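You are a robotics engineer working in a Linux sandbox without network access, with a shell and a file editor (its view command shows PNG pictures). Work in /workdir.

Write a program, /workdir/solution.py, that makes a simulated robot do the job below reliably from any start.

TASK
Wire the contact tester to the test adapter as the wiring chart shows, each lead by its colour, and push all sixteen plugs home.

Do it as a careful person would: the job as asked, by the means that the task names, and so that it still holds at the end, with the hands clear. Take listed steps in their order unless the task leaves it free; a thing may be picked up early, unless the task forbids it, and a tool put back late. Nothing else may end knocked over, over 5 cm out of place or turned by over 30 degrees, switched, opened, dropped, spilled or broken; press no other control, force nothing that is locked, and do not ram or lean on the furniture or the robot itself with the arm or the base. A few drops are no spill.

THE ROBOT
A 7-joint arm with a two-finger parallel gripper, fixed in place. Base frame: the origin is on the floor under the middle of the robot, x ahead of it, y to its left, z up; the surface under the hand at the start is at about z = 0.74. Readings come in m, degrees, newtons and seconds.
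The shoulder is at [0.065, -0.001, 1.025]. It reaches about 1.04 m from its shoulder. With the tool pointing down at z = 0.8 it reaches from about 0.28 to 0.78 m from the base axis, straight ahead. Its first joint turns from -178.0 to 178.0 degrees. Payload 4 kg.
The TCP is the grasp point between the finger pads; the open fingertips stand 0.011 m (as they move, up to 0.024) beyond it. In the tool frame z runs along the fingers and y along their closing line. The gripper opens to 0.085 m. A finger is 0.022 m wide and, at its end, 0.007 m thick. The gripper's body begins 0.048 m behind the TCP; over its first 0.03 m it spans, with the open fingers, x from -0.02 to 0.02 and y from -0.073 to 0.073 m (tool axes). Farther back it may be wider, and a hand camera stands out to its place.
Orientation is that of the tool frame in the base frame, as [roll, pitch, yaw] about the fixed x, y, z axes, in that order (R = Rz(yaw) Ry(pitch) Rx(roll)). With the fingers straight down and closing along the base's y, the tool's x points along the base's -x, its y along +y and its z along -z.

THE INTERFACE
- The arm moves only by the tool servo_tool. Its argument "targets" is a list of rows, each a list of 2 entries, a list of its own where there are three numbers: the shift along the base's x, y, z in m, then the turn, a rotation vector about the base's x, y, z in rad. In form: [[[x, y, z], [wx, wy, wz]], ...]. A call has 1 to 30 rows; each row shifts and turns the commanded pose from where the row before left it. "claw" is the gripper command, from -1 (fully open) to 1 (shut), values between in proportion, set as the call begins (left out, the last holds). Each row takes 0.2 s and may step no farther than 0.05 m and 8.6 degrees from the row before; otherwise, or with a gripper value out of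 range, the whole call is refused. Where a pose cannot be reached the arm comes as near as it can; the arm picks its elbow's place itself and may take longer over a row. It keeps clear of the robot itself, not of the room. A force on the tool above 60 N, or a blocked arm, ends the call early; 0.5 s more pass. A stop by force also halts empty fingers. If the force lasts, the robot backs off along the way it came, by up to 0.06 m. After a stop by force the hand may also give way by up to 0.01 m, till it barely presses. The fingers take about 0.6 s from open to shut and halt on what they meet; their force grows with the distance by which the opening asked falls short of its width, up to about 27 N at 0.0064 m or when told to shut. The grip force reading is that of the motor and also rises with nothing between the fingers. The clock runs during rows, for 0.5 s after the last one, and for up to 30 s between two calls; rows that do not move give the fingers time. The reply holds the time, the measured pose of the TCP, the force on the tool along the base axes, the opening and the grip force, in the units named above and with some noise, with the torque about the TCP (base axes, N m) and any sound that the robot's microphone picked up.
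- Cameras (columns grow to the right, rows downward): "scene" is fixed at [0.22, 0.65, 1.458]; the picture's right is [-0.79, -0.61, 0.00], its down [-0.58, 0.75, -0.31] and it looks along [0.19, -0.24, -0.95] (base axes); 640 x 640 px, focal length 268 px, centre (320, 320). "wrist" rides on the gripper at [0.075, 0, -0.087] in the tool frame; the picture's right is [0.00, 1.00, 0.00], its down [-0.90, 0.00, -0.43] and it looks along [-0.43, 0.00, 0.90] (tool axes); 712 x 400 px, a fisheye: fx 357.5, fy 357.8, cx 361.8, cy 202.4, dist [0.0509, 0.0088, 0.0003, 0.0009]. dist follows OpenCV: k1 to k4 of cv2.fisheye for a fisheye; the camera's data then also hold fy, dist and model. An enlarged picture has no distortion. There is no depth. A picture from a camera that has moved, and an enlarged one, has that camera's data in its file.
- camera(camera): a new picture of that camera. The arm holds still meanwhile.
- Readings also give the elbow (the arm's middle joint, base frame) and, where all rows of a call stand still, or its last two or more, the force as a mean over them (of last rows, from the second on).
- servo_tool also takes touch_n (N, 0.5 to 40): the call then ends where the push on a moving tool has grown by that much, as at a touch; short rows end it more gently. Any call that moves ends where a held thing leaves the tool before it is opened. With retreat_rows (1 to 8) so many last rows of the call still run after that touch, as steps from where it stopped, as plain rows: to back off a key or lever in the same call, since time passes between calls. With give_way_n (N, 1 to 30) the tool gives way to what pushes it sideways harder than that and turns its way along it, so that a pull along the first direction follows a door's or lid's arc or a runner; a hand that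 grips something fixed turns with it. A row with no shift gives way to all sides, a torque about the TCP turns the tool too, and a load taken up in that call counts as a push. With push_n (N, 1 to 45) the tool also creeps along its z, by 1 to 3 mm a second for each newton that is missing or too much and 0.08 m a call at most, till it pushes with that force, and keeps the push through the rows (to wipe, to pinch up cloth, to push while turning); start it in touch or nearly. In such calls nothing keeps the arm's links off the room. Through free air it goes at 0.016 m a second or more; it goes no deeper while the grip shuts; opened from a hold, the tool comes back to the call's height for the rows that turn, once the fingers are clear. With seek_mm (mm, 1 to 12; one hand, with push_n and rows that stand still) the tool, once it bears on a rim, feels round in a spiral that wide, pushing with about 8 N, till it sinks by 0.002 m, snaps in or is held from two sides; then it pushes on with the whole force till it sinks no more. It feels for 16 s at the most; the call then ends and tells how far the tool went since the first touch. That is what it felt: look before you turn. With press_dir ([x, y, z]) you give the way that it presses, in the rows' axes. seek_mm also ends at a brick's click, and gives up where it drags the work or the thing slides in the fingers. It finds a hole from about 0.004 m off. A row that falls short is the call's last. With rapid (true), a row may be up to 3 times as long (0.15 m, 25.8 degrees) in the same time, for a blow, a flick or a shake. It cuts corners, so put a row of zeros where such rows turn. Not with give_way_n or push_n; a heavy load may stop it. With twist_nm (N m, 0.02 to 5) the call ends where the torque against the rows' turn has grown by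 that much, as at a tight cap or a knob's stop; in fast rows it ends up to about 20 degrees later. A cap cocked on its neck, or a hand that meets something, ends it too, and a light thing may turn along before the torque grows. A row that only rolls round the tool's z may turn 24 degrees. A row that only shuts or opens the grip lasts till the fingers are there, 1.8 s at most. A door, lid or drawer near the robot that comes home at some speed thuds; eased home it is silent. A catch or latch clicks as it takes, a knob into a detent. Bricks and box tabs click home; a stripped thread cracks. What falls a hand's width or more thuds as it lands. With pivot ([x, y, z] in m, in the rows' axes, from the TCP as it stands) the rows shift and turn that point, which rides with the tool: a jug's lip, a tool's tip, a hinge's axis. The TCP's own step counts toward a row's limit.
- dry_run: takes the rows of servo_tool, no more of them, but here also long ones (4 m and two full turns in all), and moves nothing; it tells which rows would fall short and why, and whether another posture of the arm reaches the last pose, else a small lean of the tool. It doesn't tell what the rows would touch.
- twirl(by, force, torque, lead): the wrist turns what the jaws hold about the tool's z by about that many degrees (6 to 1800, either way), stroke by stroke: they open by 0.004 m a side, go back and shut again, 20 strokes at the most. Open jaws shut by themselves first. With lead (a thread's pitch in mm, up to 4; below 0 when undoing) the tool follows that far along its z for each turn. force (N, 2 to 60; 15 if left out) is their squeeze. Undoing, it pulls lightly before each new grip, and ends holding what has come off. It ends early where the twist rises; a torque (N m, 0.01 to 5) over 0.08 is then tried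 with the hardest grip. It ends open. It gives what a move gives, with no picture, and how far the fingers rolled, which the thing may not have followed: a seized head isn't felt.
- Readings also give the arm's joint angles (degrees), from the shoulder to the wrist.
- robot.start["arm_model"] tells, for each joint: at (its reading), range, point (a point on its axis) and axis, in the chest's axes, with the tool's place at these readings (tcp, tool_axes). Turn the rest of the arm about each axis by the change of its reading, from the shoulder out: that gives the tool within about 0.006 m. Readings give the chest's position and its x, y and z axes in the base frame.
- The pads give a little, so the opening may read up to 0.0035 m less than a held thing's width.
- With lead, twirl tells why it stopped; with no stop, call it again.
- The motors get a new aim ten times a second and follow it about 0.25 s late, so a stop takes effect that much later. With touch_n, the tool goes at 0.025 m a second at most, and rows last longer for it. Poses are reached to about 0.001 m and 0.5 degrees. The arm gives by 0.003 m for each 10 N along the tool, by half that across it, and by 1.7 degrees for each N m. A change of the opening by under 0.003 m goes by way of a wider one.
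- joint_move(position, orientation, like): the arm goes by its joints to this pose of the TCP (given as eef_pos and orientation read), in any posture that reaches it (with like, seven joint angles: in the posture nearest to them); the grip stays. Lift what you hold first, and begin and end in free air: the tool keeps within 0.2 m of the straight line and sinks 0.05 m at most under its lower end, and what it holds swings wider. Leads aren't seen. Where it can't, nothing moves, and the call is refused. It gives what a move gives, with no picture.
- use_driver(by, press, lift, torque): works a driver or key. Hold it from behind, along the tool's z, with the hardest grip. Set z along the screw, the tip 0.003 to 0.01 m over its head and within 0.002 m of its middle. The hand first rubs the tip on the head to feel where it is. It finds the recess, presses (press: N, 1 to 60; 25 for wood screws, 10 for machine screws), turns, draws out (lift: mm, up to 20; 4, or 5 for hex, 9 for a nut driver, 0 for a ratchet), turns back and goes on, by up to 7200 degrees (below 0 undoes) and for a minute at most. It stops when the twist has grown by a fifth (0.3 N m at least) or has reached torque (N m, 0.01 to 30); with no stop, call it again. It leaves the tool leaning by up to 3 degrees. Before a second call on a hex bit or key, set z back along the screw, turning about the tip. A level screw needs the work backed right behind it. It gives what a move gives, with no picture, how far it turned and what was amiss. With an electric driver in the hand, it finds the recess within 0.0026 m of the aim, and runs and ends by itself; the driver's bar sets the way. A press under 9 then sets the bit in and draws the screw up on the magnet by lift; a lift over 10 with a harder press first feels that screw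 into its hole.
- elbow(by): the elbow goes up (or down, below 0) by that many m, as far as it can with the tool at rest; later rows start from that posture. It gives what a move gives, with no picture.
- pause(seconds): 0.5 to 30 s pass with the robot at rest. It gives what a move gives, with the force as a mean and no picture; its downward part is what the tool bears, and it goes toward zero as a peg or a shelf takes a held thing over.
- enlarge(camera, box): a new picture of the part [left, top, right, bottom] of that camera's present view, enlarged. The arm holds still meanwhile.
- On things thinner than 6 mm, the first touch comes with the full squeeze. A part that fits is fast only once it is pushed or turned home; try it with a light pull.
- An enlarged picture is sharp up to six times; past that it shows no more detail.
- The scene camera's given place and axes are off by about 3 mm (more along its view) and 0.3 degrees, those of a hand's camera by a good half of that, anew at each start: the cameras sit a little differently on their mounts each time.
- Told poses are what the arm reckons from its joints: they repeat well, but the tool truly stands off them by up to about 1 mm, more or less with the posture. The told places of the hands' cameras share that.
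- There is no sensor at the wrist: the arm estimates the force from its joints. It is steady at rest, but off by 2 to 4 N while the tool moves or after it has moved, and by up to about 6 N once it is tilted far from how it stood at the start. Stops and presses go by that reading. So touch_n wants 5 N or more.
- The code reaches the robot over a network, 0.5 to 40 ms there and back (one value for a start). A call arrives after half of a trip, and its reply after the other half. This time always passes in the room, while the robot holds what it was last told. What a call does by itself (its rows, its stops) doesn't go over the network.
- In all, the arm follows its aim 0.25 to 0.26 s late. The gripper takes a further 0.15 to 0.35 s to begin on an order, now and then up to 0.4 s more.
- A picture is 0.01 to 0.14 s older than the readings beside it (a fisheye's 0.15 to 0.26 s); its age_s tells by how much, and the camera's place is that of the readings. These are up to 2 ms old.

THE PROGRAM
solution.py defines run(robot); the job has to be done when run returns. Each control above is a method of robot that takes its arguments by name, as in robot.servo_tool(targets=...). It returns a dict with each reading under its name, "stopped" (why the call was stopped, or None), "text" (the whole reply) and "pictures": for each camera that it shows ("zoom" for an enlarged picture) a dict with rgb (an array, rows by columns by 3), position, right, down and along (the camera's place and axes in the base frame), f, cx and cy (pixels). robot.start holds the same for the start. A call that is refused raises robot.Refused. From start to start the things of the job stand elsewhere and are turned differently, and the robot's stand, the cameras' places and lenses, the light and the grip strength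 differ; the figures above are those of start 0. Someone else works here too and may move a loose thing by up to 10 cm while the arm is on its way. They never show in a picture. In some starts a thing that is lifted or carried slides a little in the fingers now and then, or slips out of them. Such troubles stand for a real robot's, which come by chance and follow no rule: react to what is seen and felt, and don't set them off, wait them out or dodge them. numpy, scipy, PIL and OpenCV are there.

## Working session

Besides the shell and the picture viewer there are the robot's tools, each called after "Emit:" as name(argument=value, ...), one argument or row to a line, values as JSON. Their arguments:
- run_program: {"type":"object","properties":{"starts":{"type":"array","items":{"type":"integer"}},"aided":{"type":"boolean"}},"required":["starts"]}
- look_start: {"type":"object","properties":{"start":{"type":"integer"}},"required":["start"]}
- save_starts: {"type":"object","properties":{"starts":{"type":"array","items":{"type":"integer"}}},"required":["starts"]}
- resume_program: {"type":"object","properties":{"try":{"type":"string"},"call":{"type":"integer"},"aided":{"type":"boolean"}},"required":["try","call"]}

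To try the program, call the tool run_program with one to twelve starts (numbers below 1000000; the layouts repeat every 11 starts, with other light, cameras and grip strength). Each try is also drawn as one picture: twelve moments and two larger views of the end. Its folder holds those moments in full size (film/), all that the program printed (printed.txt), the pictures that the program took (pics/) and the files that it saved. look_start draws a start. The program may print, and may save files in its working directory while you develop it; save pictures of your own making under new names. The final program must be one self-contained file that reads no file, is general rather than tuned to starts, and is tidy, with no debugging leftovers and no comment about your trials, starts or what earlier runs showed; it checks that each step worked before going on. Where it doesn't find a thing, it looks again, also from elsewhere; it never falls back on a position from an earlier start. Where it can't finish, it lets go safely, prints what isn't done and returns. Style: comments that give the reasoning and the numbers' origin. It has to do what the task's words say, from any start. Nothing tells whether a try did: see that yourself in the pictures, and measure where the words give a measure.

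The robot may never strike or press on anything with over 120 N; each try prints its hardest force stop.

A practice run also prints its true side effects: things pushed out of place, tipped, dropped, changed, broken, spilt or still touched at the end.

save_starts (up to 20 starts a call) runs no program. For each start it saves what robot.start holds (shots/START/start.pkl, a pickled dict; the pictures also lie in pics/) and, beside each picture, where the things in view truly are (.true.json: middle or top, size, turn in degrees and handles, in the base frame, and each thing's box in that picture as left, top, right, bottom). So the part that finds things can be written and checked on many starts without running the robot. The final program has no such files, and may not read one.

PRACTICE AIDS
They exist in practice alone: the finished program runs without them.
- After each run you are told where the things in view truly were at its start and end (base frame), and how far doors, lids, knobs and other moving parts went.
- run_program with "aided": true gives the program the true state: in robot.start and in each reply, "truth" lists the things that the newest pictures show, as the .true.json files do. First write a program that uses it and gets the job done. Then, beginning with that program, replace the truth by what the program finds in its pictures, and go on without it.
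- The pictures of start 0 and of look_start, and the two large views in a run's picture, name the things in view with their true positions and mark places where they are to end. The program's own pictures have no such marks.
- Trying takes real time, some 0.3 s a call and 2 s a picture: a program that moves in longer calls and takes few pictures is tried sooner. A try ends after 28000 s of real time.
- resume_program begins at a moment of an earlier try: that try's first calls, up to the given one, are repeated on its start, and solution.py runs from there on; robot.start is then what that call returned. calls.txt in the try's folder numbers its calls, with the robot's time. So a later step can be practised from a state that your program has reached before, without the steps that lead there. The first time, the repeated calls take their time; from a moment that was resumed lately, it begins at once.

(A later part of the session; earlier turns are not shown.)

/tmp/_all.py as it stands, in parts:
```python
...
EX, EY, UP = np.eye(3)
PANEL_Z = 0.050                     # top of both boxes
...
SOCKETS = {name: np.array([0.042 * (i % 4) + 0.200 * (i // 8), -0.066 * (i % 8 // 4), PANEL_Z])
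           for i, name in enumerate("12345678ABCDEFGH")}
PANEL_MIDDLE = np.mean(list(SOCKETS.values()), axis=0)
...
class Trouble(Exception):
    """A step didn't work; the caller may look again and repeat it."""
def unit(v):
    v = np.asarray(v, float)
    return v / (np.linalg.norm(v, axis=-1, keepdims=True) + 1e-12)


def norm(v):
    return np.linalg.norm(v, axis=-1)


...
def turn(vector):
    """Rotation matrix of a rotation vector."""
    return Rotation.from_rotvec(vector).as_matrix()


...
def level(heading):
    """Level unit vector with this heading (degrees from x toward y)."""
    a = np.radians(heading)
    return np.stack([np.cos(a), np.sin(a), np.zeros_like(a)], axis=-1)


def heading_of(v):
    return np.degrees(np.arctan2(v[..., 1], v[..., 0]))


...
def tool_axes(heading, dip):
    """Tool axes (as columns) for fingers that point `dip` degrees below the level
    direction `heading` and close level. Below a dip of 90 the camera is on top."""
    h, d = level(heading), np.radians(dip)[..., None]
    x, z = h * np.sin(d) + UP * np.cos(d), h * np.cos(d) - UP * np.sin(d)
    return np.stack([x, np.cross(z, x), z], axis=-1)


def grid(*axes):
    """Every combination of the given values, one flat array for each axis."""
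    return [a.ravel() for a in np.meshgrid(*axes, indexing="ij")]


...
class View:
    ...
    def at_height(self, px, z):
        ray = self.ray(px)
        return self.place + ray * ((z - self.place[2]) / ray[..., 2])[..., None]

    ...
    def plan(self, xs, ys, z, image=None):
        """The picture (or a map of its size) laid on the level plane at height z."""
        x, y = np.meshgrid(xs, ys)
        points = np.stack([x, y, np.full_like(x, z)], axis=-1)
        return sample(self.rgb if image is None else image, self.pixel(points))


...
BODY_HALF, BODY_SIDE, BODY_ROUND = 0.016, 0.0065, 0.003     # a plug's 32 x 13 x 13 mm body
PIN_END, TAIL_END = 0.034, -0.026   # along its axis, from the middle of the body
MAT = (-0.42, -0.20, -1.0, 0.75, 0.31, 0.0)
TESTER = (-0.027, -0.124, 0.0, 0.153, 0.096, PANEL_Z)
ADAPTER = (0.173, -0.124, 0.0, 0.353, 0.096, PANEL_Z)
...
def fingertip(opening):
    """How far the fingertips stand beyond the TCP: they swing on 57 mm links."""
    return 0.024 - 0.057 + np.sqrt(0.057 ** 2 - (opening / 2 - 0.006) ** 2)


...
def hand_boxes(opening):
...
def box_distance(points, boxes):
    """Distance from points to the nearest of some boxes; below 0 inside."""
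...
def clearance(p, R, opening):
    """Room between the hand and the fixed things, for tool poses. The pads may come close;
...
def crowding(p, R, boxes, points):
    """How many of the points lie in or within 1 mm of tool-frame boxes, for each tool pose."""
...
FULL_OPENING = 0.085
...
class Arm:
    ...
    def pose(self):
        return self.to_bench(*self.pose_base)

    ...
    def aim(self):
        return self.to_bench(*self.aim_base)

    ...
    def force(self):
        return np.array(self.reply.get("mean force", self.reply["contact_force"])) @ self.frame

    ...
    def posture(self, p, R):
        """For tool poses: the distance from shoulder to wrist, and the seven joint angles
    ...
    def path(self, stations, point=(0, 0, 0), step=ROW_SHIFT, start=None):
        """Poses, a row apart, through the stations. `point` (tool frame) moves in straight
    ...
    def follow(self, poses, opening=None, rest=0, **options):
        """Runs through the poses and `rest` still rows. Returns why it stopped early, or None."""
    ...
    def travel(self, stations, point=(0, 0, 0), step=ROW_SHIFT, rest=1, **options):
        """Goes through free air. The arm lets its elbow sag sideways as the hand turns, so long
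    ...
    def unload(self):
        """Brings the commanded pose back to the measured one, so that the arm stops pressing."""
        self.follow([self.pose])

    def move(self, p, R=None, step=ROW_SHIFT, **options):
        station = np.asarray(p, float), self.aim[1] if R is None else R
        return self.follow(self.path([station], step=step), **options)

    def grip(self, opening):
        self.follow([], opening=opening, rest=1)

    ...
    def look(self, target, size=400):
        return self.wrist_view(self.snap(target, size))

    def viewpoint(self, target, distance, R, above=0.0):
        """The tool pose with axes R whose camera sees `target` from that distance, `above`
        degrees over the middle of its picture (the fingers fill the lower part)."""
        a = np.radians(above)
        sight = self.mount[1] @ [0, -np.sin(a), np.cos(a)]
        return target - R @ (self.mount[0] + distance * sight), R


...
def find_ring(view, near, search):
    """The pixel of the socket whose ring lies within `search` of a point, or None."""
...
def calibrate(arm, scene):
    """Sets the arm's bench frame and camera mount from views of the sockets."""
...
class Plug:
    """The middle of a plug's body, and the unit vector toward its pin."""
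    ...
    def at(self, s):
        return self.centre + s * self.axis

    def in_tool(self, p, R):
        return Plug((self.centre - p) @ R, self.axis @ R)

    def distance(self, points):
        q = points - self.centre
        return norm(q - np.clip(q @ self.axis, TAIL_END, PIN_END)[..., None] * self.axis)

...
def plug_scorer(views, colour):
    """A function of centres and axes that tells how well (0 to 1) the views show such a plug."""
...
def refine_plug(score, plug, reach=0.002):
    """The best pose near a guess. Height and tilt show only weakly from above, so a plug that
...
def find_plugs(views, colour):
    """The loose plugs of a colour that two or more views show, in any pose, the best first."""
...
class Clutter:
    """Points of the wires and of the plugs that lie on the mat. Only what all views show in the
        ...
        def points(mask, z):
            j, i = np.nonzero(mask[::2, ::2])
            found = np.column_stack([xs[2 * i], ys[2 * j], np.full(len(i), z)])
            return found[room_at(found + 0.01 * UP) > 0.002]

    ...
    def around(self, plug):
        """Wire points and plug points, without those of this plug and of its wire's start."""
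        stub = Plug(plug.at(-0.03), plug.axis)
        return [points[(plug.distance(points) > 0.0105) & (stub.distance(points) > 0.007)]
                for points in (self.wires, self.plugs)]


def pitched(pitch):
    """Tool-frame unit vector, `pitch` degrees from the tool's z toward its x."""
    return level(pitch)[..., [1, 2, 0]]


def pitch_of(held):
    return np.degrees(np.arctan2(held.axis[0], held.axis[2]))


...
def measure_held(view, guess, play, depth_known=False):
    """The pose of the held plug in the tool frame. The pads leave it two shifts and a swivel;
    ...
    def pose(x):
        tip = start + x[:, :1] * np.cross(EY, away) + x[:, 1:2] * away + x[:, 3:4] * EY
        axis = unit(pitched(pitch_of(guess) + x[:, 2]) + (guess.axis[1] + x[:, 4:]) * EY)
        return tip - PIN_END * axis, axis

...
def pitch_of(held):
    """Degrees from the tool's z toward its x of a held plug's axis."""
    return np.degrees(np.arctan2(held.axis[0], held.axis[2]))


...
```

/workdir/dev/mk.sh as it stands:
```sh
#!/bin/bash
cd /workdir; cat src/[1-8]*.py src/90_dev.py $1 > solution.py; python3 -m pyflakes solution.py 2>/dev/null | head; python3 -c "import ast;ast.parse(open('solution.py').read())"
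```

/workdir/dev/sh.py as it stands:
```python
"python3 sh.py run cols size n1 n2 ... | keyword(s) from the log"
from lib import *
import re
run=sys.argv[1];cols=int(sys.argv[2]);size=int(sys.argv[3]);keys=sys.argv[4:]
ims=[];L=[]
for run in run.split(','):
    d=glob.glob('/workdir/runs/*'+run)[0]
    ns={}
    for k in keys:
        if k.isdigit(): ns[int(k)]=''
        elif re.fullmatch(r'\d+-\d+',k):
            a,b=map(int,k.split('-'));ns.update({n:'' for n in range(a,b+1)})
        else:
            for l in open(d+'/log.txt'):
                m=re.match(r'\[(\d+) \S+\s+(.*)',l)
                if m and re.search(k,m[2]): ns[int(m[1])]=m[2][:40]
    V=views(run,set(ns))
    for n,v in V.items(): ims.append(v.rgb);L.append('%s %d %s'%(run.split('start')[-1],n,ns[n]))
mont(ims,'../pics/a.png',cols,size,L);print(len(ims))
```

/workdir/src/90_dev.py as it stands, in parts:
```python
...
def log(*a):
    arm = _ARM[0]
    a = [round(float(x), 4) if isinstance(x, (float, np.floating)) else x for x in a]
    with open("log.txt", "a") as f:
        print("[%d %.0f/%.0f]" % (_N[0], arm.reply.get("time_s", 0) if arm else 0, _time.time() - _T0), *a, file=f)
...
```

```bash
cd /workdir && cat > src/50_work.py <<'EOF'
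# ---------------------------------------------------------------------------
# Handling plugs
# ---------------------------------------------------------------------------
# A plug lies level but goes in upright, so it has to be held nearly along the fingers. Up to
# this angle between the two, the camera clears the plugs that already stand in their sockets.
MOST_PITCH = 37
PICK_OPENING = 0.022    # 4.5 mm of play beside a plug, and room to its twin
OVER_WIRES = 0.145      # plugged wires arch up to about 0.12 above the mat
LEAD_REACH = 0.35       # between the plugs' tails; the wire is 0.40 long
SIDES = {"left": np.array([-0.13, -0.01, 0]), "right": np.array([0.45, -0.01, 0])}
Grasp = collections.namedtuple("Grasp", "cost p R opening firm")


def grip_point(pitch):
    """The tool-frame place of the middle of a plug's body, held with its axis `pitch` degrees
    from the tool's z toward x. The pads' leading corner reaches 4.5 mm past the axis, which is
    2 mm short of the mat, and their tips stay behind the body's front."""
    c, s = np.cos(np.radians(pitch)), np.sin(np.radians(pitch))
    x = -0.0085 * c * np.sign(s)
    z = fingertip(2 * BODY_SIDE) - (0.0045 - (0.011 - abs(x)) * abs(c)) / abs(s)
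    return np.stack([x + 0.001 * s * c, 0 * x, z + 0.001 * c * c], axis=-1)


class Worker:
    def __init__(self, arm):
        self.arm = arm
        self.plugged = {}       # socket name: colour
        self.views = []         # the latest views of the place being worked at
        self.held = None        # the plug in the fingers, in the tool frame

    def standing(self):
        """Points on the plugs that stand in their sockets."""
        shape = np.column_stack(grid([-0.006, 0.006], [-0.006, 0.006], [0.015, 0.03, 0.045]))
        return np.vstack([np.zeros((0, 3))] + [SOCKETS[name] + shape for name in self.plugged])

    # ----- getting about -----

    def route(self, p, R, height=OVER_WIRES, point=None):
        """Stations to a tool pose: up, across with `point` (the fingertips if None) at that
        height or more, and down. If the straight way isn't free, it bends toward the robot."""
        arm = self.arm
        point = fingertip(0) * UP if point is None else point
        ends = [(q + UP * max(0, height - (q + Q @ point)[2]), Q) for q, Q in (arm.aim, (p, R))]
        across = arm.path(ends[1:], point, start=ends[0])
        options = []
        for inward, up in itertools.product((0, 0.04, 0.08, 0.13, -0.05, -0.1), (0, 0.05)):
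            vias = [(q + up * UP + inward * unit((arm.shoulder - q) * [1, 1, 0]), Q)
                    for q, Q in (across[len(across) // 4], across[len(across) * 3 // 4])]
            stations = [ends[0]] + (vias if inward or up else []) + [ends[1]]
            ps, Rs = map(np.array, zip(*arm.path(stations[1:], point, start=ends[0])))
            room = min(arm.ease(ps, Rs).min() + 0.1, (clearance(ps, Rs, arm.opening).min() - 0.005) / 0.01,
                       1 - 2 * crowding(ps, Rs, hand_boxes(arm.opening), self.standing() + 0.01 * UP).max())
            options.append((room, stations))
            if room > 0:
                break
        room, stations = max(options, key=lambda option: option[0])
        if room < 0: log("ROUTE tight", room)  #D
        return stations + [(p, R)]

    def go(self, p, R, height=OVER_WIRES, point=None, **options):
        point = fingertip(0) * UP if point is None else point
        self.arm.travel(self.route(p, R, height, point), point, **options)

    def roll_to(self, p, R):
        """How far joint 7 has to turn to reach these poses."""
        return abs(self.arm.posture(p, R)[1][6] - self.arm.posture(*self.arm.aim)[1][6])

    def survey(self, target, sight=-UP, distance=0.37):
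        """Two views of a place, 9 cm apart, looking as nearly along `sight` as the arm can."""
        arm = self.arm
        heading, dip = grid(np.arange(-60, 250, 10.0), np.arange(30, 101, 5.0))
        R = tool_axes(heading, dip)
        p = arm.viewpoint(target, distance, R, above=11)[0]
        looking = unit(target - p - R @ arm.mount[0])
        # Shifted both across and along the picture, so that edges of any direction give depth.
        shift = 0.04 * R[..., 1] + 0.02 * level(heading)
        ease = np.minimum(arm.ease(p - shift, R), arm.ease(p + shift, R))
        room = np.minimum(clearance(p - shift, R, FULL_OPENING), clearance(p + shift, R, FULL_OPENING))
        cost = (np.degrees(np.arccos(looking @ unit(sight))) / 10 + self.roll_to(p, R) / 90 - ease
                + 1.5 * abs(np.sin(np.radians(heading))) + 100 * ((ease < 0.1) | (room < 0.02)))
        i = cost.argmin()
        log("survey", target, heading[i], dip[i], cost[i])  #D
        self.views = []
        for place in sorted([p[i] - shift[i], p[i] + shift[i]], key=lambda q: norm(q - arm.aim[0])):
            self.go(place, R[i], opening=FULL_OPENING)
            self.views.append(arm.look(target))
        return self.views

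    # ----- picking up -----

    def plan_grasp(self, plug, clutter):
        """The best tool pose for a plug. Square grips at a small pitch are preferred; failing
        that any will do, even askew (the closing pads turn the plug) or leaning sideways."""
        arm = self.arm
        steep = abs(plug.axis[2]) > 0.7
        pitch, skew, lean, lift = grid(
            [30, 45, 55, 65, 75, 90, 105, 120, 135, -60, -75, -90, -105, -120, -135],
            [0, -15, 15, -28, 28, -40, 40],
            np.arange(-180, 180, 20) if steep else [0, -10, 10, -20, 20, -30, 30], [0, 0.002, 0.004, 0.0065])
        down = turn(np.radians(lean)[:, None] * plug.axis) @ unit(
            np.cross(np.cross(UP + 1e-3 * EX, plug.axis), plug.axis))
        ahead = turn(np.radians(skew)[:, None] * down) @ plug.axis
        a = np.radians(abs(pitch))[:, None]
        z = ahead * np.cos(a) + down * np.sin(a)
        x = (ahead * np.sin(a) - down * np.cos(a)) * np.sign(pitch)[:, None]
        R = np.stack([x, np.cross(z, x), z], axis=-1)
        p = plug.centre - lift[:, None] * down - np.einsum("nij,nj->ni", R, grip_point(pitch))
        opening = PICK_OPENING + 0.00035 * abs(skew)
        ease = arm.ease(p, R)
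        firm = (pitch > 0) & (pitch < 100) & (lift < 0.003)
        cost = ((pitch != 30) * (1.5 + abs(abs(pitch) - 55) / 25) + 5 * ~firm + (skew / 18) ** 2
                + lift / 0.0015 + 3 * (1 - ease) + (0 if steep else abs(lean) / 6))
        ok = np.nonzero((ease > 0.05) & (z[:, 2] < -0.3))[0]
        wires, plugs = (points[norm(points - plug.centre) < 0.15] for points in clutter.around(plug))
        for width in np.unique(opening[ok]):
            i = ok[opening[ok] == width]
            cost[i] += 100 * (clearance(p[i], R[i], width) < 0.0005)
            i = i[cost[i] < 100]
            boxes = hand_boxes(width)
            between = (-0.011, -width / 2 - 0.007, -0.014, 0.011, width / 2 + 0.007, 0.023)
            cost[i] += np.minimum(crowding(p[i], R[i], boxes, plugs), 20) * 0.7
            cost[i] += np.minimum(crowding(p[i], R[i], between, wires), 6) * 0.7
            cost[i] += 100 * crowding(p[i], R[i], boxes, self.standing())
        if not len(ok) or cost[ok].min() >= 100:
            return None
        i = ok[cost[ok].argmin()]
        log("  grasp", plug, "pitch", pitch[i], "skew", skew[i], "lean", lean[i], "lift", lift[i], "ease", ease[i], "cost", cost[i])  #D
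        return Grasp(cost[i], p[i], R[i], opening[i], firm[i])

    def pick(self, colour, plug, grasp, clutter):
        """Takes a plug that the survey found, after a last look from just above it."""
        arm = self.arm
        self.go(grasp.p + 0.055 * UP, grasp.R, opening=0.05)
        close = arm.look(plug.centre, 260)
        plug = refine_plug(plug_scorer(self.views + [close], colour), plug)
        still = plug_scorer([close], colour)(plug.centre[None], plug.axis[None], 1)[0]
        log("  close", plug, still)  #D
        if still < 0.3 or plug.score < 0.35:
            raise Trouble("the plug is no longer where it was seen")
        grasp = self.plan_grasp(plug, clutter)
        if grasp is None:
            raise Trouble("the fingers can't get at the plug")
        arm.grip(grasp.opening)
        self.go(grasp.p + 0.018 * UP, grasp.R, height=plug.centre[2] + 0.03)
        if arm.move(grasp.p, grasp.R, step=0.004, touch_n=6):
            short = (arm.pose[0] - grasp.p)[2]
            log("  touched", short)  #D
            if short > 0.005:
                raise Trouble("something lies under the fingers")
            arm.move(arm.pose[0] + 0.001 * UP)
        elif arm.pose[0][2] > grasp.p[2] + 0.001:
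            arm.move(arm.aim[0] + grasp.p - arm.pose[0])
        arm.grip(0)
        log("  gripped", arm.opening, arm.pose[0] - grasp.p, arm.force, arm.joints)  #D
        self.expect_plug()
        held = plug.in_tool(*arm.pose)
        self.held = Plug(held.centre * [1, 0, 1], unit(held.axis * [1, 0, 1]))
        return grasp.firm

    def expect_plug(self):
        if not 0.0115 < self.arm.opening < 0.019:   # across the flats up to across the edges
            raise Trouble("the fingers don't hold the plug's body")

    def check_held(self, play=1.0, size=220):
        self.expect_plug()
        p, R = self.arm.pose
        view = self.arm.look(p + R @ self.held.at(0.012), size)
        held = measure_held(view, self.held, play)
        if held.score < 0.55:
            held = max(held, measure_held(view, self.held, 2.5), key=lambda plug: plug.score)
        log("  held", (held.centre * 1000).round(1), round(pitch_of(held), 1), round(held.score, 2), "moved", ((held.at(PIN_END) - self.held.at(PIN_END)) * 1000).round(1), round(pitch_of(held) - pitch_of(self.held), 1), self.arm.opening)  #D
        if held.score < 0.4:
            raise Trouble("the plug doesn't sit right in the fingers")
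        self.held = held
        return view

    # ----- changing the grip -----

    def swivel(self):
        """Turns the plug in the closed fingers to point nearly along them, by easing its tip
        against the side wall of the nearer box (they are screwed down)."""
        arm, held = self.arm, self.held
        x, heading = (TESTER[0], 0.0) if arm.pose[0][0] < PANEL_MIDDLE[0] else (ADAPTER[3], 180.0)
        into = level(heading)
        # The plug turns about a point 3 mm behind the middle of what the pads cover.
        pivot, t = held.at(-0.004), np.linspace(0, 1, 13)
        pitch = pitch_of(held) + t * (26 - pitch_of(held))
        first_lean = np.clip(pitch[0] - 35, 12, 32)
        R = tool_axes(heading + 0 * t, 90 + first_lean + t * (10 - first_lean))
        tips = pivot + (PIN_END + 0.004) * pitched(pitch)
        give = np.minimum(t * 0.012, 0.003)[:, None] * into
        p = np.array([x, 0, 0.036]) + give - np.einsum("nij,nj->ni", R, tips)

        def cost(y):
            q = p + y * EY
            ease, boxes = arm.ease(q, R).min(), hand_boxes(arm.opening)
            return (abs(y - arm.pose[0][1]) / 0.06 + 2 * (1 - ease) + 100 * (ease < 0)
                    + 100 * (clearance(q - 0.004 * into, R, arm.opening).min() < 0)
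                    + 10 * crowding(q, R, boxes, self.standing()).max()
                    + np.sqrt(crowding(q, R, boxes, self.standing() + 0.03 * UP).max()))

        y = min(np.arange(-0.11, 0.075, 0.011), key=cost)
        log("  swivel", y, cost(y), pitch[0])  #D
        p += y * EY
        self.go(p[0] - 0.012 * into, R[0], height=0.06, point=tips[0], step=0.03)
        self.expect_plug()
        arm.follow(arm.path([(p[0], R[0])], step=0.005) + list(zip(p[1:], R[1:])), rest=1)
        q, Q = arm.pose
        gap = (np.array([x, 0, 0]) - q - Q @ pivot) @ into - 0.0015
        axis = into * gap + -UP * np.sqrt(max((PIN_END + 0.004) ** 2 - gap ** 2, 0))
        self.held = Plug(pivot + 0.004 * unit(axis @ Q * [1, 0, 1]), unit(axis @ Q * [1, 0, 1]))
        log("  swivelled", (q - p[-1]) * 1000, arm.force, pitch_of(self.held), arm.opening)  #D
        arm.travel([(p[-1] - 0.016 * into, R[-1]), (p[-1] - 0.03 * into + 0.025 * UP, R[-1])], step=0.015)
        self.check_held(1.5)

    def lay_down(self, plug, clutter, anchor):
        """Lays the held plug on a free spot where the fingers will get at it well."""
        arm, held = self.arm, self.held
        p0, R0 = arm.aim
        xs = np.arange(-0.24, -0.08, 0.015) if plug.centre[0] < PANEL_MIDDLE[0] else np.arange(0.41, 0.57, 0.015)
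        x, y, swing = grid(xs, np.arange(-0.15, 0.14, 0.015), np.arange(-60, 61, 15.0))
        centre, heading = np.column_stack([x, y, np.full_like(x, BODY_SIDE)]), heading_of(plug.axis) + swing
        axis = level(heading)
        pitch = pitch_of(held)
        R = tool_axes(heading, np.full_like(x, np.clip(abs(pitch), 30 if pitch > 0 else 60, 135))) * [np.sign(pitch), np.sign(pitch), 1]
        p = centre - R @ held.centre
        R2 = tool_axes(heading, np.full_like(x, 75))
        p2 = centre - R2 @ grip_point(75)
        ease, ease2 = arm.ease(p, R), arm.ease(p2, R2)
        cost = (norm(centre - 0.09 * axis - plug.at(-0.09)) / 0.04 + abs(swing) / 40 + (1 - ease)
                + 6 * (1 - ease2) + 100 * (ease < 0.05))
        for s, gap in [(PIN_END, 0.025), (0, 0.06), (-0.06, 0.025)]:
            cost += 100 * (box_distance(centre + s * axis, [TESTER, ADAPTER]) < gap)
            cost += 100 * ((centre + s * axis)[:, 1] < MAT[1] + 0.03)
        if anchor is not None:
            cost += 100 * (norm(centre - 0.06 * axis - anchor) > LEAD_REACH - 0.03)
        ok = np.argsort(cost)[:400]
        cost[ok] += 100 * (clearance(p[ok] + 0.006 * UP, R[ok], PICK_OPENING) < 0.002)
        wires, plugs = clutter.around(plug)
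        flat = tool_axes(heading[ok], np.full(len(ok), 90.0))
        own = Plug(plug.at(-0.07), plug.axis).distance(wires) < 0.012   # this stretch comes along
        cost[ok] += np.sqrt(crowding(centre[ok], flat, (-0.02, -0.015, -0.02, 0.02, 0.015, 0.02), wires[~own]))
        cost[ok] += np.sqrt(crowding(centre[ok], flat, (-0.05, -0.03, -0.02, 0.04, 0.03, 0.02), plugs)) * 2
        cost[ok] += 100 * crowding(p[ok], R[ok], hand_boxes(PICK_OPENING), self.standing())
        i = ok[cost[ok].argmin()]
        log("  rest", Plug(centre[i], axis[i]), ease[i], ease2[i], cost[i])  #D
        near = abs(plug.centre[0] - PANEL_MIDDLE[0]) > 0.19
        self.go(p[i] + 0.012 * UP, R[i], height=0.04 if near else OVER_WIRES, point=held.centre, step=0.02)
        if arm.move(p[i] + 0.001 * UP, step=0.003, touch_n=6):
            arm.move(arm.pose[0] + 0.0007 * UP)
        self.let_go()

    def let_go(self):
        self.held = None
        self.arm.grip(PICK_OPENING + 0.002)
        self.arm.move(self.arm.aim[0] + 0.03 * UP, step=0.01)

    # ----- plugging in -----

    def plan_stance(self, name):
        """Tool axes with the held plug upright over a socket. The hand leans toward its camera,
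        so that side should be free of plugs and their wires."""
        arm, held = self.arm, self.held
        heading = np.arange(-180, 180, 5.0)
        R = tool_axes(heading, np.full_like(heading, 90 + pitch_of(held)))
        p = SOCKETS[name] - R @ held.at(BODY_HALF)
        ease = np.minimum(arm.ease(p, R), arm.ease(p + 0.11 * UP, R))
        boxes, standing = hand_boxes(PICK_OPENING), self.standing()
        cost = (3 * (1 - ease) + self.roll_to(p, R) / 120 + 2 * level(heading)[:, 1] + 100 * (ease < 0)
                + 100 * (clearance(p + 0.015 * UP, R, PICK_OPENING) < 0.005)
                + 5 * crowding(p, R, boxes, standing)
                + 0.5 * np.sqrt(crowding(p, R, boxes, standing + 0.03 * UP)))
        i = cost.argmin()
        log("  stance", name, heading[i], ease[i], cost[i])  #D
        return R[i]

    def pin_tip(self):
        p, R = self.arm.pose
        return p + R @ self.held.at(PIN_END)

    def peck(self, spot, R):
        """Lowers the pin on a spot till it meets something; returns the height of its tip."""
        arm = self.arm
        if self.pin_tip()[2] < PANEL_Z + 0.003:
            arm.move(arm.aim[0] * [1, 1, 0] + UP * (PANEL_Z + 0.008 - (R @ self.held.at(PIN_END))[2]), step=0.008)
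        arm.move(spot + 0.008 * UP - R @ self.held.at(PIN_END), R, step=0.006)
        # Friction in the joints leaves the arm a millimetre or two off, so it corrects on the way.
        for _ in range(2):
            arm.move(arm.aim[0] - 0.7 * (self.pin_tip() - spot) * [1, 1, 0] - 0.002 * UP)
        error = (self.pin_tip() - spot) * [1, 1, 0]
        arm.move(arm.aim[0] - 0.7 * error - 0.014 * UP, step=0.0025, touch_n=8)
        log("  peck", (error * 1000).round(1), ((self.pin_tip() - spot) * 1000).round(1), arm.force.round(1), bool(arm.reply["stopped"]))  #D
        return self.pin_tip()[2]

    def insert(self, colour, name, anchor, slack=1):
        arm, socket = self.arm, SOCKETS[name]
        R = self.plan_stance(name)
        tip = self.held.at(PIN_END)
        if anchor is not None and slack:
            for x in (anchor[0], (anchor[0] + socket[0]) / 2):
                via = np.array([x, 0.07 if slack > 0 else -0.16, 0.2])
                log("  via", via, arm.ease(via - R @ tip, R))  #D
                if arm.ease(via - R @ tip, R) > 0:
                    self.go(via - R @ tip, R, point=tip, step=0.03, rest=0)
        self.go(socket + 0.07 * UP - R @ tip, R, point=tip, step=0.03)
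        self.expect_plug()
        arm.look(socket, 400)
        log("  over")  #D
        arm.move(socket + 0.014 * UP - R @ tip, R, step=0.02, rest=2)
        view = self.check_held(0.6, 270)
        px = find_ring(view, socket, 0.004)
        if px is not None:
            socket = view.at_height(px, PANEL_Z)
        log("  ring", None if px is None else ((socket - SOCKETS[name]) * 1000).round(1))  #D
        heading = heading_of(R[:, 0])
        ahead, aside = level(heading), level(heading + 90)
        # A touch beside the hole tells how far the tip really is from the camera.
        floor = self.peck(socket + 0.006 * aside, tool_axes(heading, 90 + pitch_of(self.held)))
        sight = unit(self.held.at(PIN_END) - arm.mount[0])
        self.held.centre = self.held.centre + sight * (PANEL_Z - floor) / (arm.pose[1] @ sight)[2]
        R = tool_axes(heading, 90 + pitch_of(self.held))
        for a, b in [(0, 0), (1, 0), (-1, 0), (0, 1), (0, -1), (2, 0), (-2, 0)]:
            if self.peck(socket + 0.0025 * (a * ahead + b * aside), R) < PANEL_Z - 0.003:
                break
        else:
            raise Trouble("the pin didn't find its socket")
        depth = PANEL_Z - self.pin_tip()[2]
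        arm.move(arm.pose[0] - (0.018 - depth + 0.016) * UP, step=0.003, touch_n=26)
        log("  push", ((self.pin_tip() - socket) * 1000).round(1), arm.force.round(1), arm.heard, bool(arm.reply["stopped"]), arm.opening)  #D
        home = "snap" in arm.heard
        arm.unload()
        arm.grip(PICK_OPENING + 0.002)
        self.held = None
        self.plugged[name] = colour
        arm.move(arm.aim[0] - 0.05 * R[:, 2] + 0.01 * ahead, step=0.015)
        arm.look(socket, 300)
        log("RESULT", colour, name, "home" if home else "NOT HOME")  #D
        arm.move(arm.aim[0] - 0.06 * R[:, 2] + 0.03 * UP, step=0.02)

    def connect(self, colour, name, side, anchor, slack=1):
        arm = self.arm
        for attempt in range(5):
            try:
                views = self.survey(SIDES[side])
                plugs = [plug for plug in find_plugs(views, colour) if plug.score > 0.6
                         and all(norm(plug.centre - SOCKETS[n] - 0.03 * UP) > 0.025 for n in self.plugged)]
                log(colour, name, plugs)  #D
                clutter = Clutter(views)
                plans = [(self.plan_grasp(plug, clutter), plug) for plug in plugs[:2]]
                plans = [(grasp, plug) for grasp, plug in plans if grasp]
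                if not plans:
                    log("RESULT", colour, name, "NOT FOUND" if not plugs else "NO GRASP")  #D
                    return False
                grasp, plug = min(plans, key=lambda plan: plan[0].cost + 50 * box_distance(plan[1].centre, [TESTER, ADAPTER]))
                if not self.pick(colour, plug, grasp, clutter):
                    self.lay_down(plug, clutter, anchor)
                    continue
                arm.move(arm.aim[0] + 0.03 * UP, step=0.015, rest=1)
                if pitch_of(self.held) < MOST_PITCH:
                    self.check_held()
                else:
                    arm.look(arm.pose[0] + arm.pose[1] @ self.held.centre, 220); log("  lifted")  #D
                for _ in range(2):
                    if pitch_of(self.held) > MOST_PITCH:
                        self.swivel()
                self.insert(colour, name, anchor, slack)
                return True
            except Trouble as trouble:
                log("TROUBLE", trouble)  #D
                try:
                    if self.held is not None and arm.opening > 0.011:
                        self.lay_down(plug, clutter, anchor)
                except Trouble as trouble:
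                    log("TROUBLE2", trouble)  #D
                self.let_go()
        log("RESULT", colour, name, "GAVE UP")  #D


EOF
cat > dev/e7.py <<'EOF'
def run(robot):
    arm=Arm(robot)
    calibrate(arm,robot.start['pictures']['scene'])
    w=Worker(arm)
    for c,a,b,side,sl in [("red","C","1","right",1),("yellow","A","3","right",1),("blue","2","F","left",1),("green","4","H","left",1),("white","5","B","left",1),("orange","7","D","left",1),("black","G","6","right",-1),("purple","E","8","right",-1)]:
        if w.connect(c,a,side,None):
            w.connect(c,b,side,SOCKETS[a]+0.042*UP,sl)
        w.go(*arm.viewpoint(PANEL_MIDDLE, 0.34, tool_axes(40 if side=='left' else 140, 75), above=6),opening=FULL_OPENING);arm.look(PANEL_MIDDLE);log("panel",c)
EOF
dev/mk.sh dev/e7.py
```

```text
(no output)
```

Emit:
run_program(
  starts=[0,3,17,1],
  aided=true,
)

```text
start 0: the program ran to its end; ended at 914 s after 661 calls; force stops 0; side effects: none; picture: runs/011_start0/film.png
truly, at the start (base frame, m): red test lead middle [0.668, 0.055, 0.743]; red test plug middle [0.558, 0.115, 0.746], turned 151.0 degrees; red test plug middle [0.587, 0.146, 0.746], turned 147.0 degrees; blue test lead middle [0.162, 0.629, 0.743]; blue test plug middle [0.249, 0.541, 0.746], turned 146.0 degrees; blue test plug middle [0.273, 0.574, 0.746], turned 144.0 degrees; yellow test lead middle [0.827, 0.231, 0.743]; yellow test plug middle [0.704, 0.245, 0.746], turned 176.0 degrees; yellow test plug middle [0.715, 0.284, 0.746], turned 162.0 degrees; green test lead middle [0.007, 0.512, 0.743]; green test plug middle [0.101, 0.431, 0.746], turned 174.0 degrees; green test plug middle [0.122, 0.465, 0.746], turned 156.0 degrees; white test lead middle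 [0.216, 0.717, 0.743]; white test plug middle [0.289, 0.617, 0.746], turned 142.0 degrees; white test plug middle [0.317, 0.645, 0.746], turned 132.0 degrees; black test lead middle [0.564, -0.055, 0.742]
truly, at the end (base frame, m): red test lead middle [0.408, 0.39, 0.829]; red test plug middle [0.288, 0.469, 0.802], turned 115.0 degrees; red test plug middle [0.489, 0.268, 0.802], turned -10.0 degrees; blue test lead middle [0.239, 0.33, 0.754]; blue test plug middle [0.317, 0.439, 0.803], turned -74.0 degrees; yellow test lead middle [0.416, 0.428, 0.816]; yellow test plug middle [0.429, 0.327, 0.803], turned 11.0 degrees; yellow test plug middle [0.525, 0.379, 0.75], turned 39.0 degrees; green test lead middle [0.422, 0.343, 0.849]; green test plug middle [0.472, 0.192, 0.803], turned -122.0 degrees; green test plug middle [0.377, 0.381, 0.812], turned -71.0 degrees; white test lead middle [0.314, 0.462, 0.835]; white test plug middle [0.241, 0.422, 0.802], turned -166.0 degrees; white test plug middle [0.377, 0.429, 0.832], turned 97.0 degrees; black test lead middle [0.329, 0.276, 0.855]; black test plug middle [0.442, 0.221, 0.802], turned -46.0 degrees

start 3: the program ran to its end; ended at 1049 s after 777 calls; force stops 0; side effects: none; picture: runs/011_start3/film.png
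truly, at the start (base frame, m): red test lead middle [0.602, 0.007, 0.743]; red test plug middle [0.513, 0.096, 0.746], turned 133.0 degrees; red test plug middle [0.548, 0.116, 0.746], turned 122.0 degrees; blue test lead middle [0.123, 0.595, 0.743]; blue test plug middle [0.208, 0.505, 0.746], turned 144.0 degrees; blue test plug middle [0.232, 0.537, 0.746], turned 142.0 degrees; yellow test lead middle [0.708, 0.103, 0.743]; yellow test plug middle [0.635, 0.203, 0.746], turned 127.0 degrees; yellow test plug middle [0.671, 0.221, 0.746], turned 116.0 degrees; green test lead middle [0.02, 0.488, 0.743]; green test plug middle [0.103, 0.396, 0.746], turned 147.0 degrees; green test plug middle [0.128, 0.427, 0.746], turned 137.0 degrees; white test lead middle [0.148, 0.664, 0.743]; white test plug middle [0.257, 0.606, 0.746], turned 167.0 degrees; white test plug middle [0.27, 0.643, 0.746], turned 157.0 degrees; black test lead middle [0.527, -0.031, 0.743]
truly, at the end (base frame, m): red test lead middle [0.344, 0.309, 0.818]; red test plug middle [0.252, 0.434, 0.802], turned -146.0 degrees; red test plug middle [0.453, 0.233, 0.802], turned 77.0 degrees; blue test lead middle [0.315, 0.296, 0.813]; blue test plug middle [0.282, 0.404, 0.802], turned -155.0 degrees; blue test plug middle [0.377, 0.216, 0.802], turned -91.0 degrees; yellow test lead middle [0.316, 0.287, 0.813]; yellow test plug middle [0.394, 0.292, 0.802], turned -6.0 degrees; yellow test plug middle [0.312, 0.374, 0.802], turned -10.0 degrees; green test lead middle [0.423, 0.294, 0.835]; green test plug middle [0.436, 0.156, 0.802], turned -110.0 degrees; green test plug middle [0.341, 0.344, 0.802], turned -90.0 degrees; white test lead middle [0.3, 0.336, 0.837]; white test plug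 middle [0.206, 0.387, 0.802], turned -161.0 degrees; white test plug middle [0.424, 0.263, 0.809], turned 37.0 degrees; black test lead middle [0.348, 0.297, 0.852]

start 17: the program ran to its end; ended at 913 s after 690 calls; force stops 0; side effects: none; picture: runs/011_start17/film.png
truly, at the start (base frame, m): red test lead middle [0.88, 0.028, 0.744]; red test plug middle [0.76, 0.057, 0.746], turned 83.0 degrees; red test plug middle [0.774, 0.092, 0.746], turned 89.0 degrees; blue test lead middle [0.352, 0.604, 0.743]; blue test plug middle [0.419, 0.499, 0.746], turned 129.0 degrees; blue test plug middle [0.449, 0.526, 0.746], turned 128.0 degrees; yellow test lead middle [0.935, 0.117, 0.743]; yellow test plug middle [0.854, 0.207, 0.746], turned -140.0 degrees; yellow test plug middle [0.885, 0.233, 0.746], turned 158.0 degrees; green test lead middle [0.2, 0.456, 0.742]; green test plug middle [0.302, 0.386, 0.746], turned -147.0 degrees; green test plug middle [0.319, 0.423, 0.746], turned -155.0 degrees; white test lead middle [0.344, 0.688, 0.743]; white test plug middle [0.436, 0.604, 0.746], turned 145.0 degrees; white test plug middle [0.457, 0.638, 0.746], turned 147.0 degrees; black test lead middle [0.77, -0.071, 0.743]
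truly, at the end (base frame, m): red test lead middle [0.574, 0.354, 0.824]; red test plug middle [0.665, 0.233, 0.802], turned -15.0 degrees; red test plug middle [0.465, 0.433, 0.802], turned -86.0 degrees; blue test lead middle [0.416, 0.421, 0.792]; blue test plug middle [0.494, 0.404, 0.805], turned -122.0 degrees; blue test plug middle [0.495, 0.517, 0.746], turned 129.0 degrees; yellow test lead middle [0.554, 0.289, 0.826]; yellow test plug middle [0.606, 0.292, 0.802], turned -11.0 degrees; yellow test plug middle [0.524, 0.374, 0.802], turned 81.0 degrees; green test lead middle [0.574, 0.252, 0.837]; green test plug middle [0.554, 0.344, 0.802], turned -105.0 degrees; green test plug middle [0.648, 0.156, 0.802], turned -36.0 degrees; white test lead middle [0.542, 0.373, 0.835]; white test plug middle [0.418, 0.387, 0.802], turned -90.0 degrees; white test plug middle [0.636, 0.263, 0.802], turned -30.0 degrees; black test lead middle [0.592, 0.089, 0.735]

start 1: the program ran to its end; ended at 1002 s after 729 calls; force stops 0; side effects: none; picture: runs/011_start1/film.png
truly, at the start (base frame, m): red test lead middle [0.719, -0.014, 0.744]; red test plug middle [0.652, 0.09, 0.746], turned -164.0 degrees; red test plug middle [0.689, 0.107, 0.746], turned 155.0 degrees; blue test lead middle [0.273, 0.61, 0.743]; blue test plug middle [0.343, 0.508, 0.746], turned 136.0 degrees; blue test plug middle [0.372, 0.536, 0.746], turned 133.0 degrees; yellow test lead middle [0.88, 0.135, 0.743]; yellow test plug middle [0.798, 0.227, 0.746], turned 134.0 degrees; yellow test plug middle [0.831, 0.249, 0.746], turned 120.0 degrees; green test lead middle [0.136, 0.559, 0.743]; green test plug middle [0.189, 0.447, 0.746], turned 130.0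 degrees; green test plug middle [0.222, 0.47, 0.746], turned 120.0 degrees; white test lead middle [0.342, 0.727, 0.743]; white test plug middle [0.382, 0.61, 0.746], turned 124.0 degrees; white test plug middle [0.418, 0.629, 0.746], turned 114.0 degrees; black test lead middle [0.699, -0.077, 0.744]
truly, at the end (base frame, m): red test lead middle [0.506, 0.329, 0.824]; red test plug middle [0.595, 0.233, 0.802], turned -20.0 degrees; red test plug middle [0.394, 0.433, 0.802], turned -80.0 degrees; blue test lead middle [0.506, 0.342, 0.822]; blue test plug middle [0.424, 0.404, 0.802], turned -100.0 degrees; blue test plug middle [0.518, 0.216, 0.803], turned -28.0 degrees; yellow test lead middle [0.644, 0.23, 0.79]; yellow test plug middle [0.535, 0.292, 0.802], turned -10.0 degrees; green test lead middle [0.549, 0.274, 0.848]; green test plug middle [0.578, 0.156, 0.803], turned -128.0 degrees; green test plug middle [0.483, 0.344, 0.802], turned -100.0 degrees; white test lead middle [0.458, 0.339, 0.874]; white test plug middle [0.565, 0.262, 0.805], turned 160.0 degrees; white test plug middle [0.347, 0.387, 0.802], turned -80.0 degrees; black test lead middle [0.72, 0.01, 0.743]; black test plug middle [0.602, 0.01, 0.746], turned 164.0 degrees
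```

```bash
cd /workdir; for s in 0 3 17 1; do echo == $s; grep "RESULT\|TROUBLE\|THUD\|STOP" runs/011_start$s/log.txt | grep -v " home$" | cut -c1-110; done; cd dev; python3 sh.py 011_start0,011_start3 4 480 panel
```

```text
== 0
[137 192/334] RESULT yellow 3 NO GRASP
[257 339/634] THUD
[389 542/972] TROUBLE the plug doesn't sit right in the fingers
[390 542/986] STOP stopped in row 14: the arm was blocked; the commanded pose is now the measured one
[390 547/986] TROUBLE2 the arm didn't get there (stopped in row 14: the arm was blocked; the commanded pose is
[393 551/1001] STOP stopped in row 5: the arm was blocked; the commanded pose is now the measured one
[393 552/1001] TROUBLE the arm didn't get there (stopped in row 5: the arm was blocked; the commanded pose is 
[396 555/1017] STOP stopped in row 5: the arm was blocked; the commanded pose is now the measured one
[396 559/1017] TROUBLE the arm didn't get there (stopped in row 5: the arm was blocked; the commanded pose is 
[406 574/1031] TROUBLE the plug is no longer where it was seen
[408 576/1034] RESULT white B GAVE UP
== 3
[58 85/150] TROUBLE something lies under the fingers
[78 114/196] TROUBLE the plug doesn't sit right in the fingers
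[454 610/1052] RESULT white B NOT HOME
[509 685/1146] TROUBLE the plug doesn't sit right in the fingers
[576 782/1271] TROUBLE the fingers don't hold the plug's body
[588 798/1283] TROUBLE something lies under the fingers
== 17
[239 329/601] TROUBLE the fingers don't hold the plug's body
[245 337/612] RESULT blue F NO GRASP
[542 733/1262] RESULT black 6 NOT FOUND
[602 800/1377] TROUBLE the pin didn't find its socket
== 1
[141 196/359] RESULT yellow 3 NO GRASP
[350 489/902] TROUBLE the plug doesn't sit right in the fingers
[433 597/1050] RESULT white B NOT HOME
[542 728/1221] TROUBLE the pin didn't find its socket
[604 820/1337] TROUBLE the plug is no longer where it was seen
[610 828/1345] RESULT black G NOT FOUND
[632 864/1395] TROUBLE the plug doesn't sit right in the fingers
16
```

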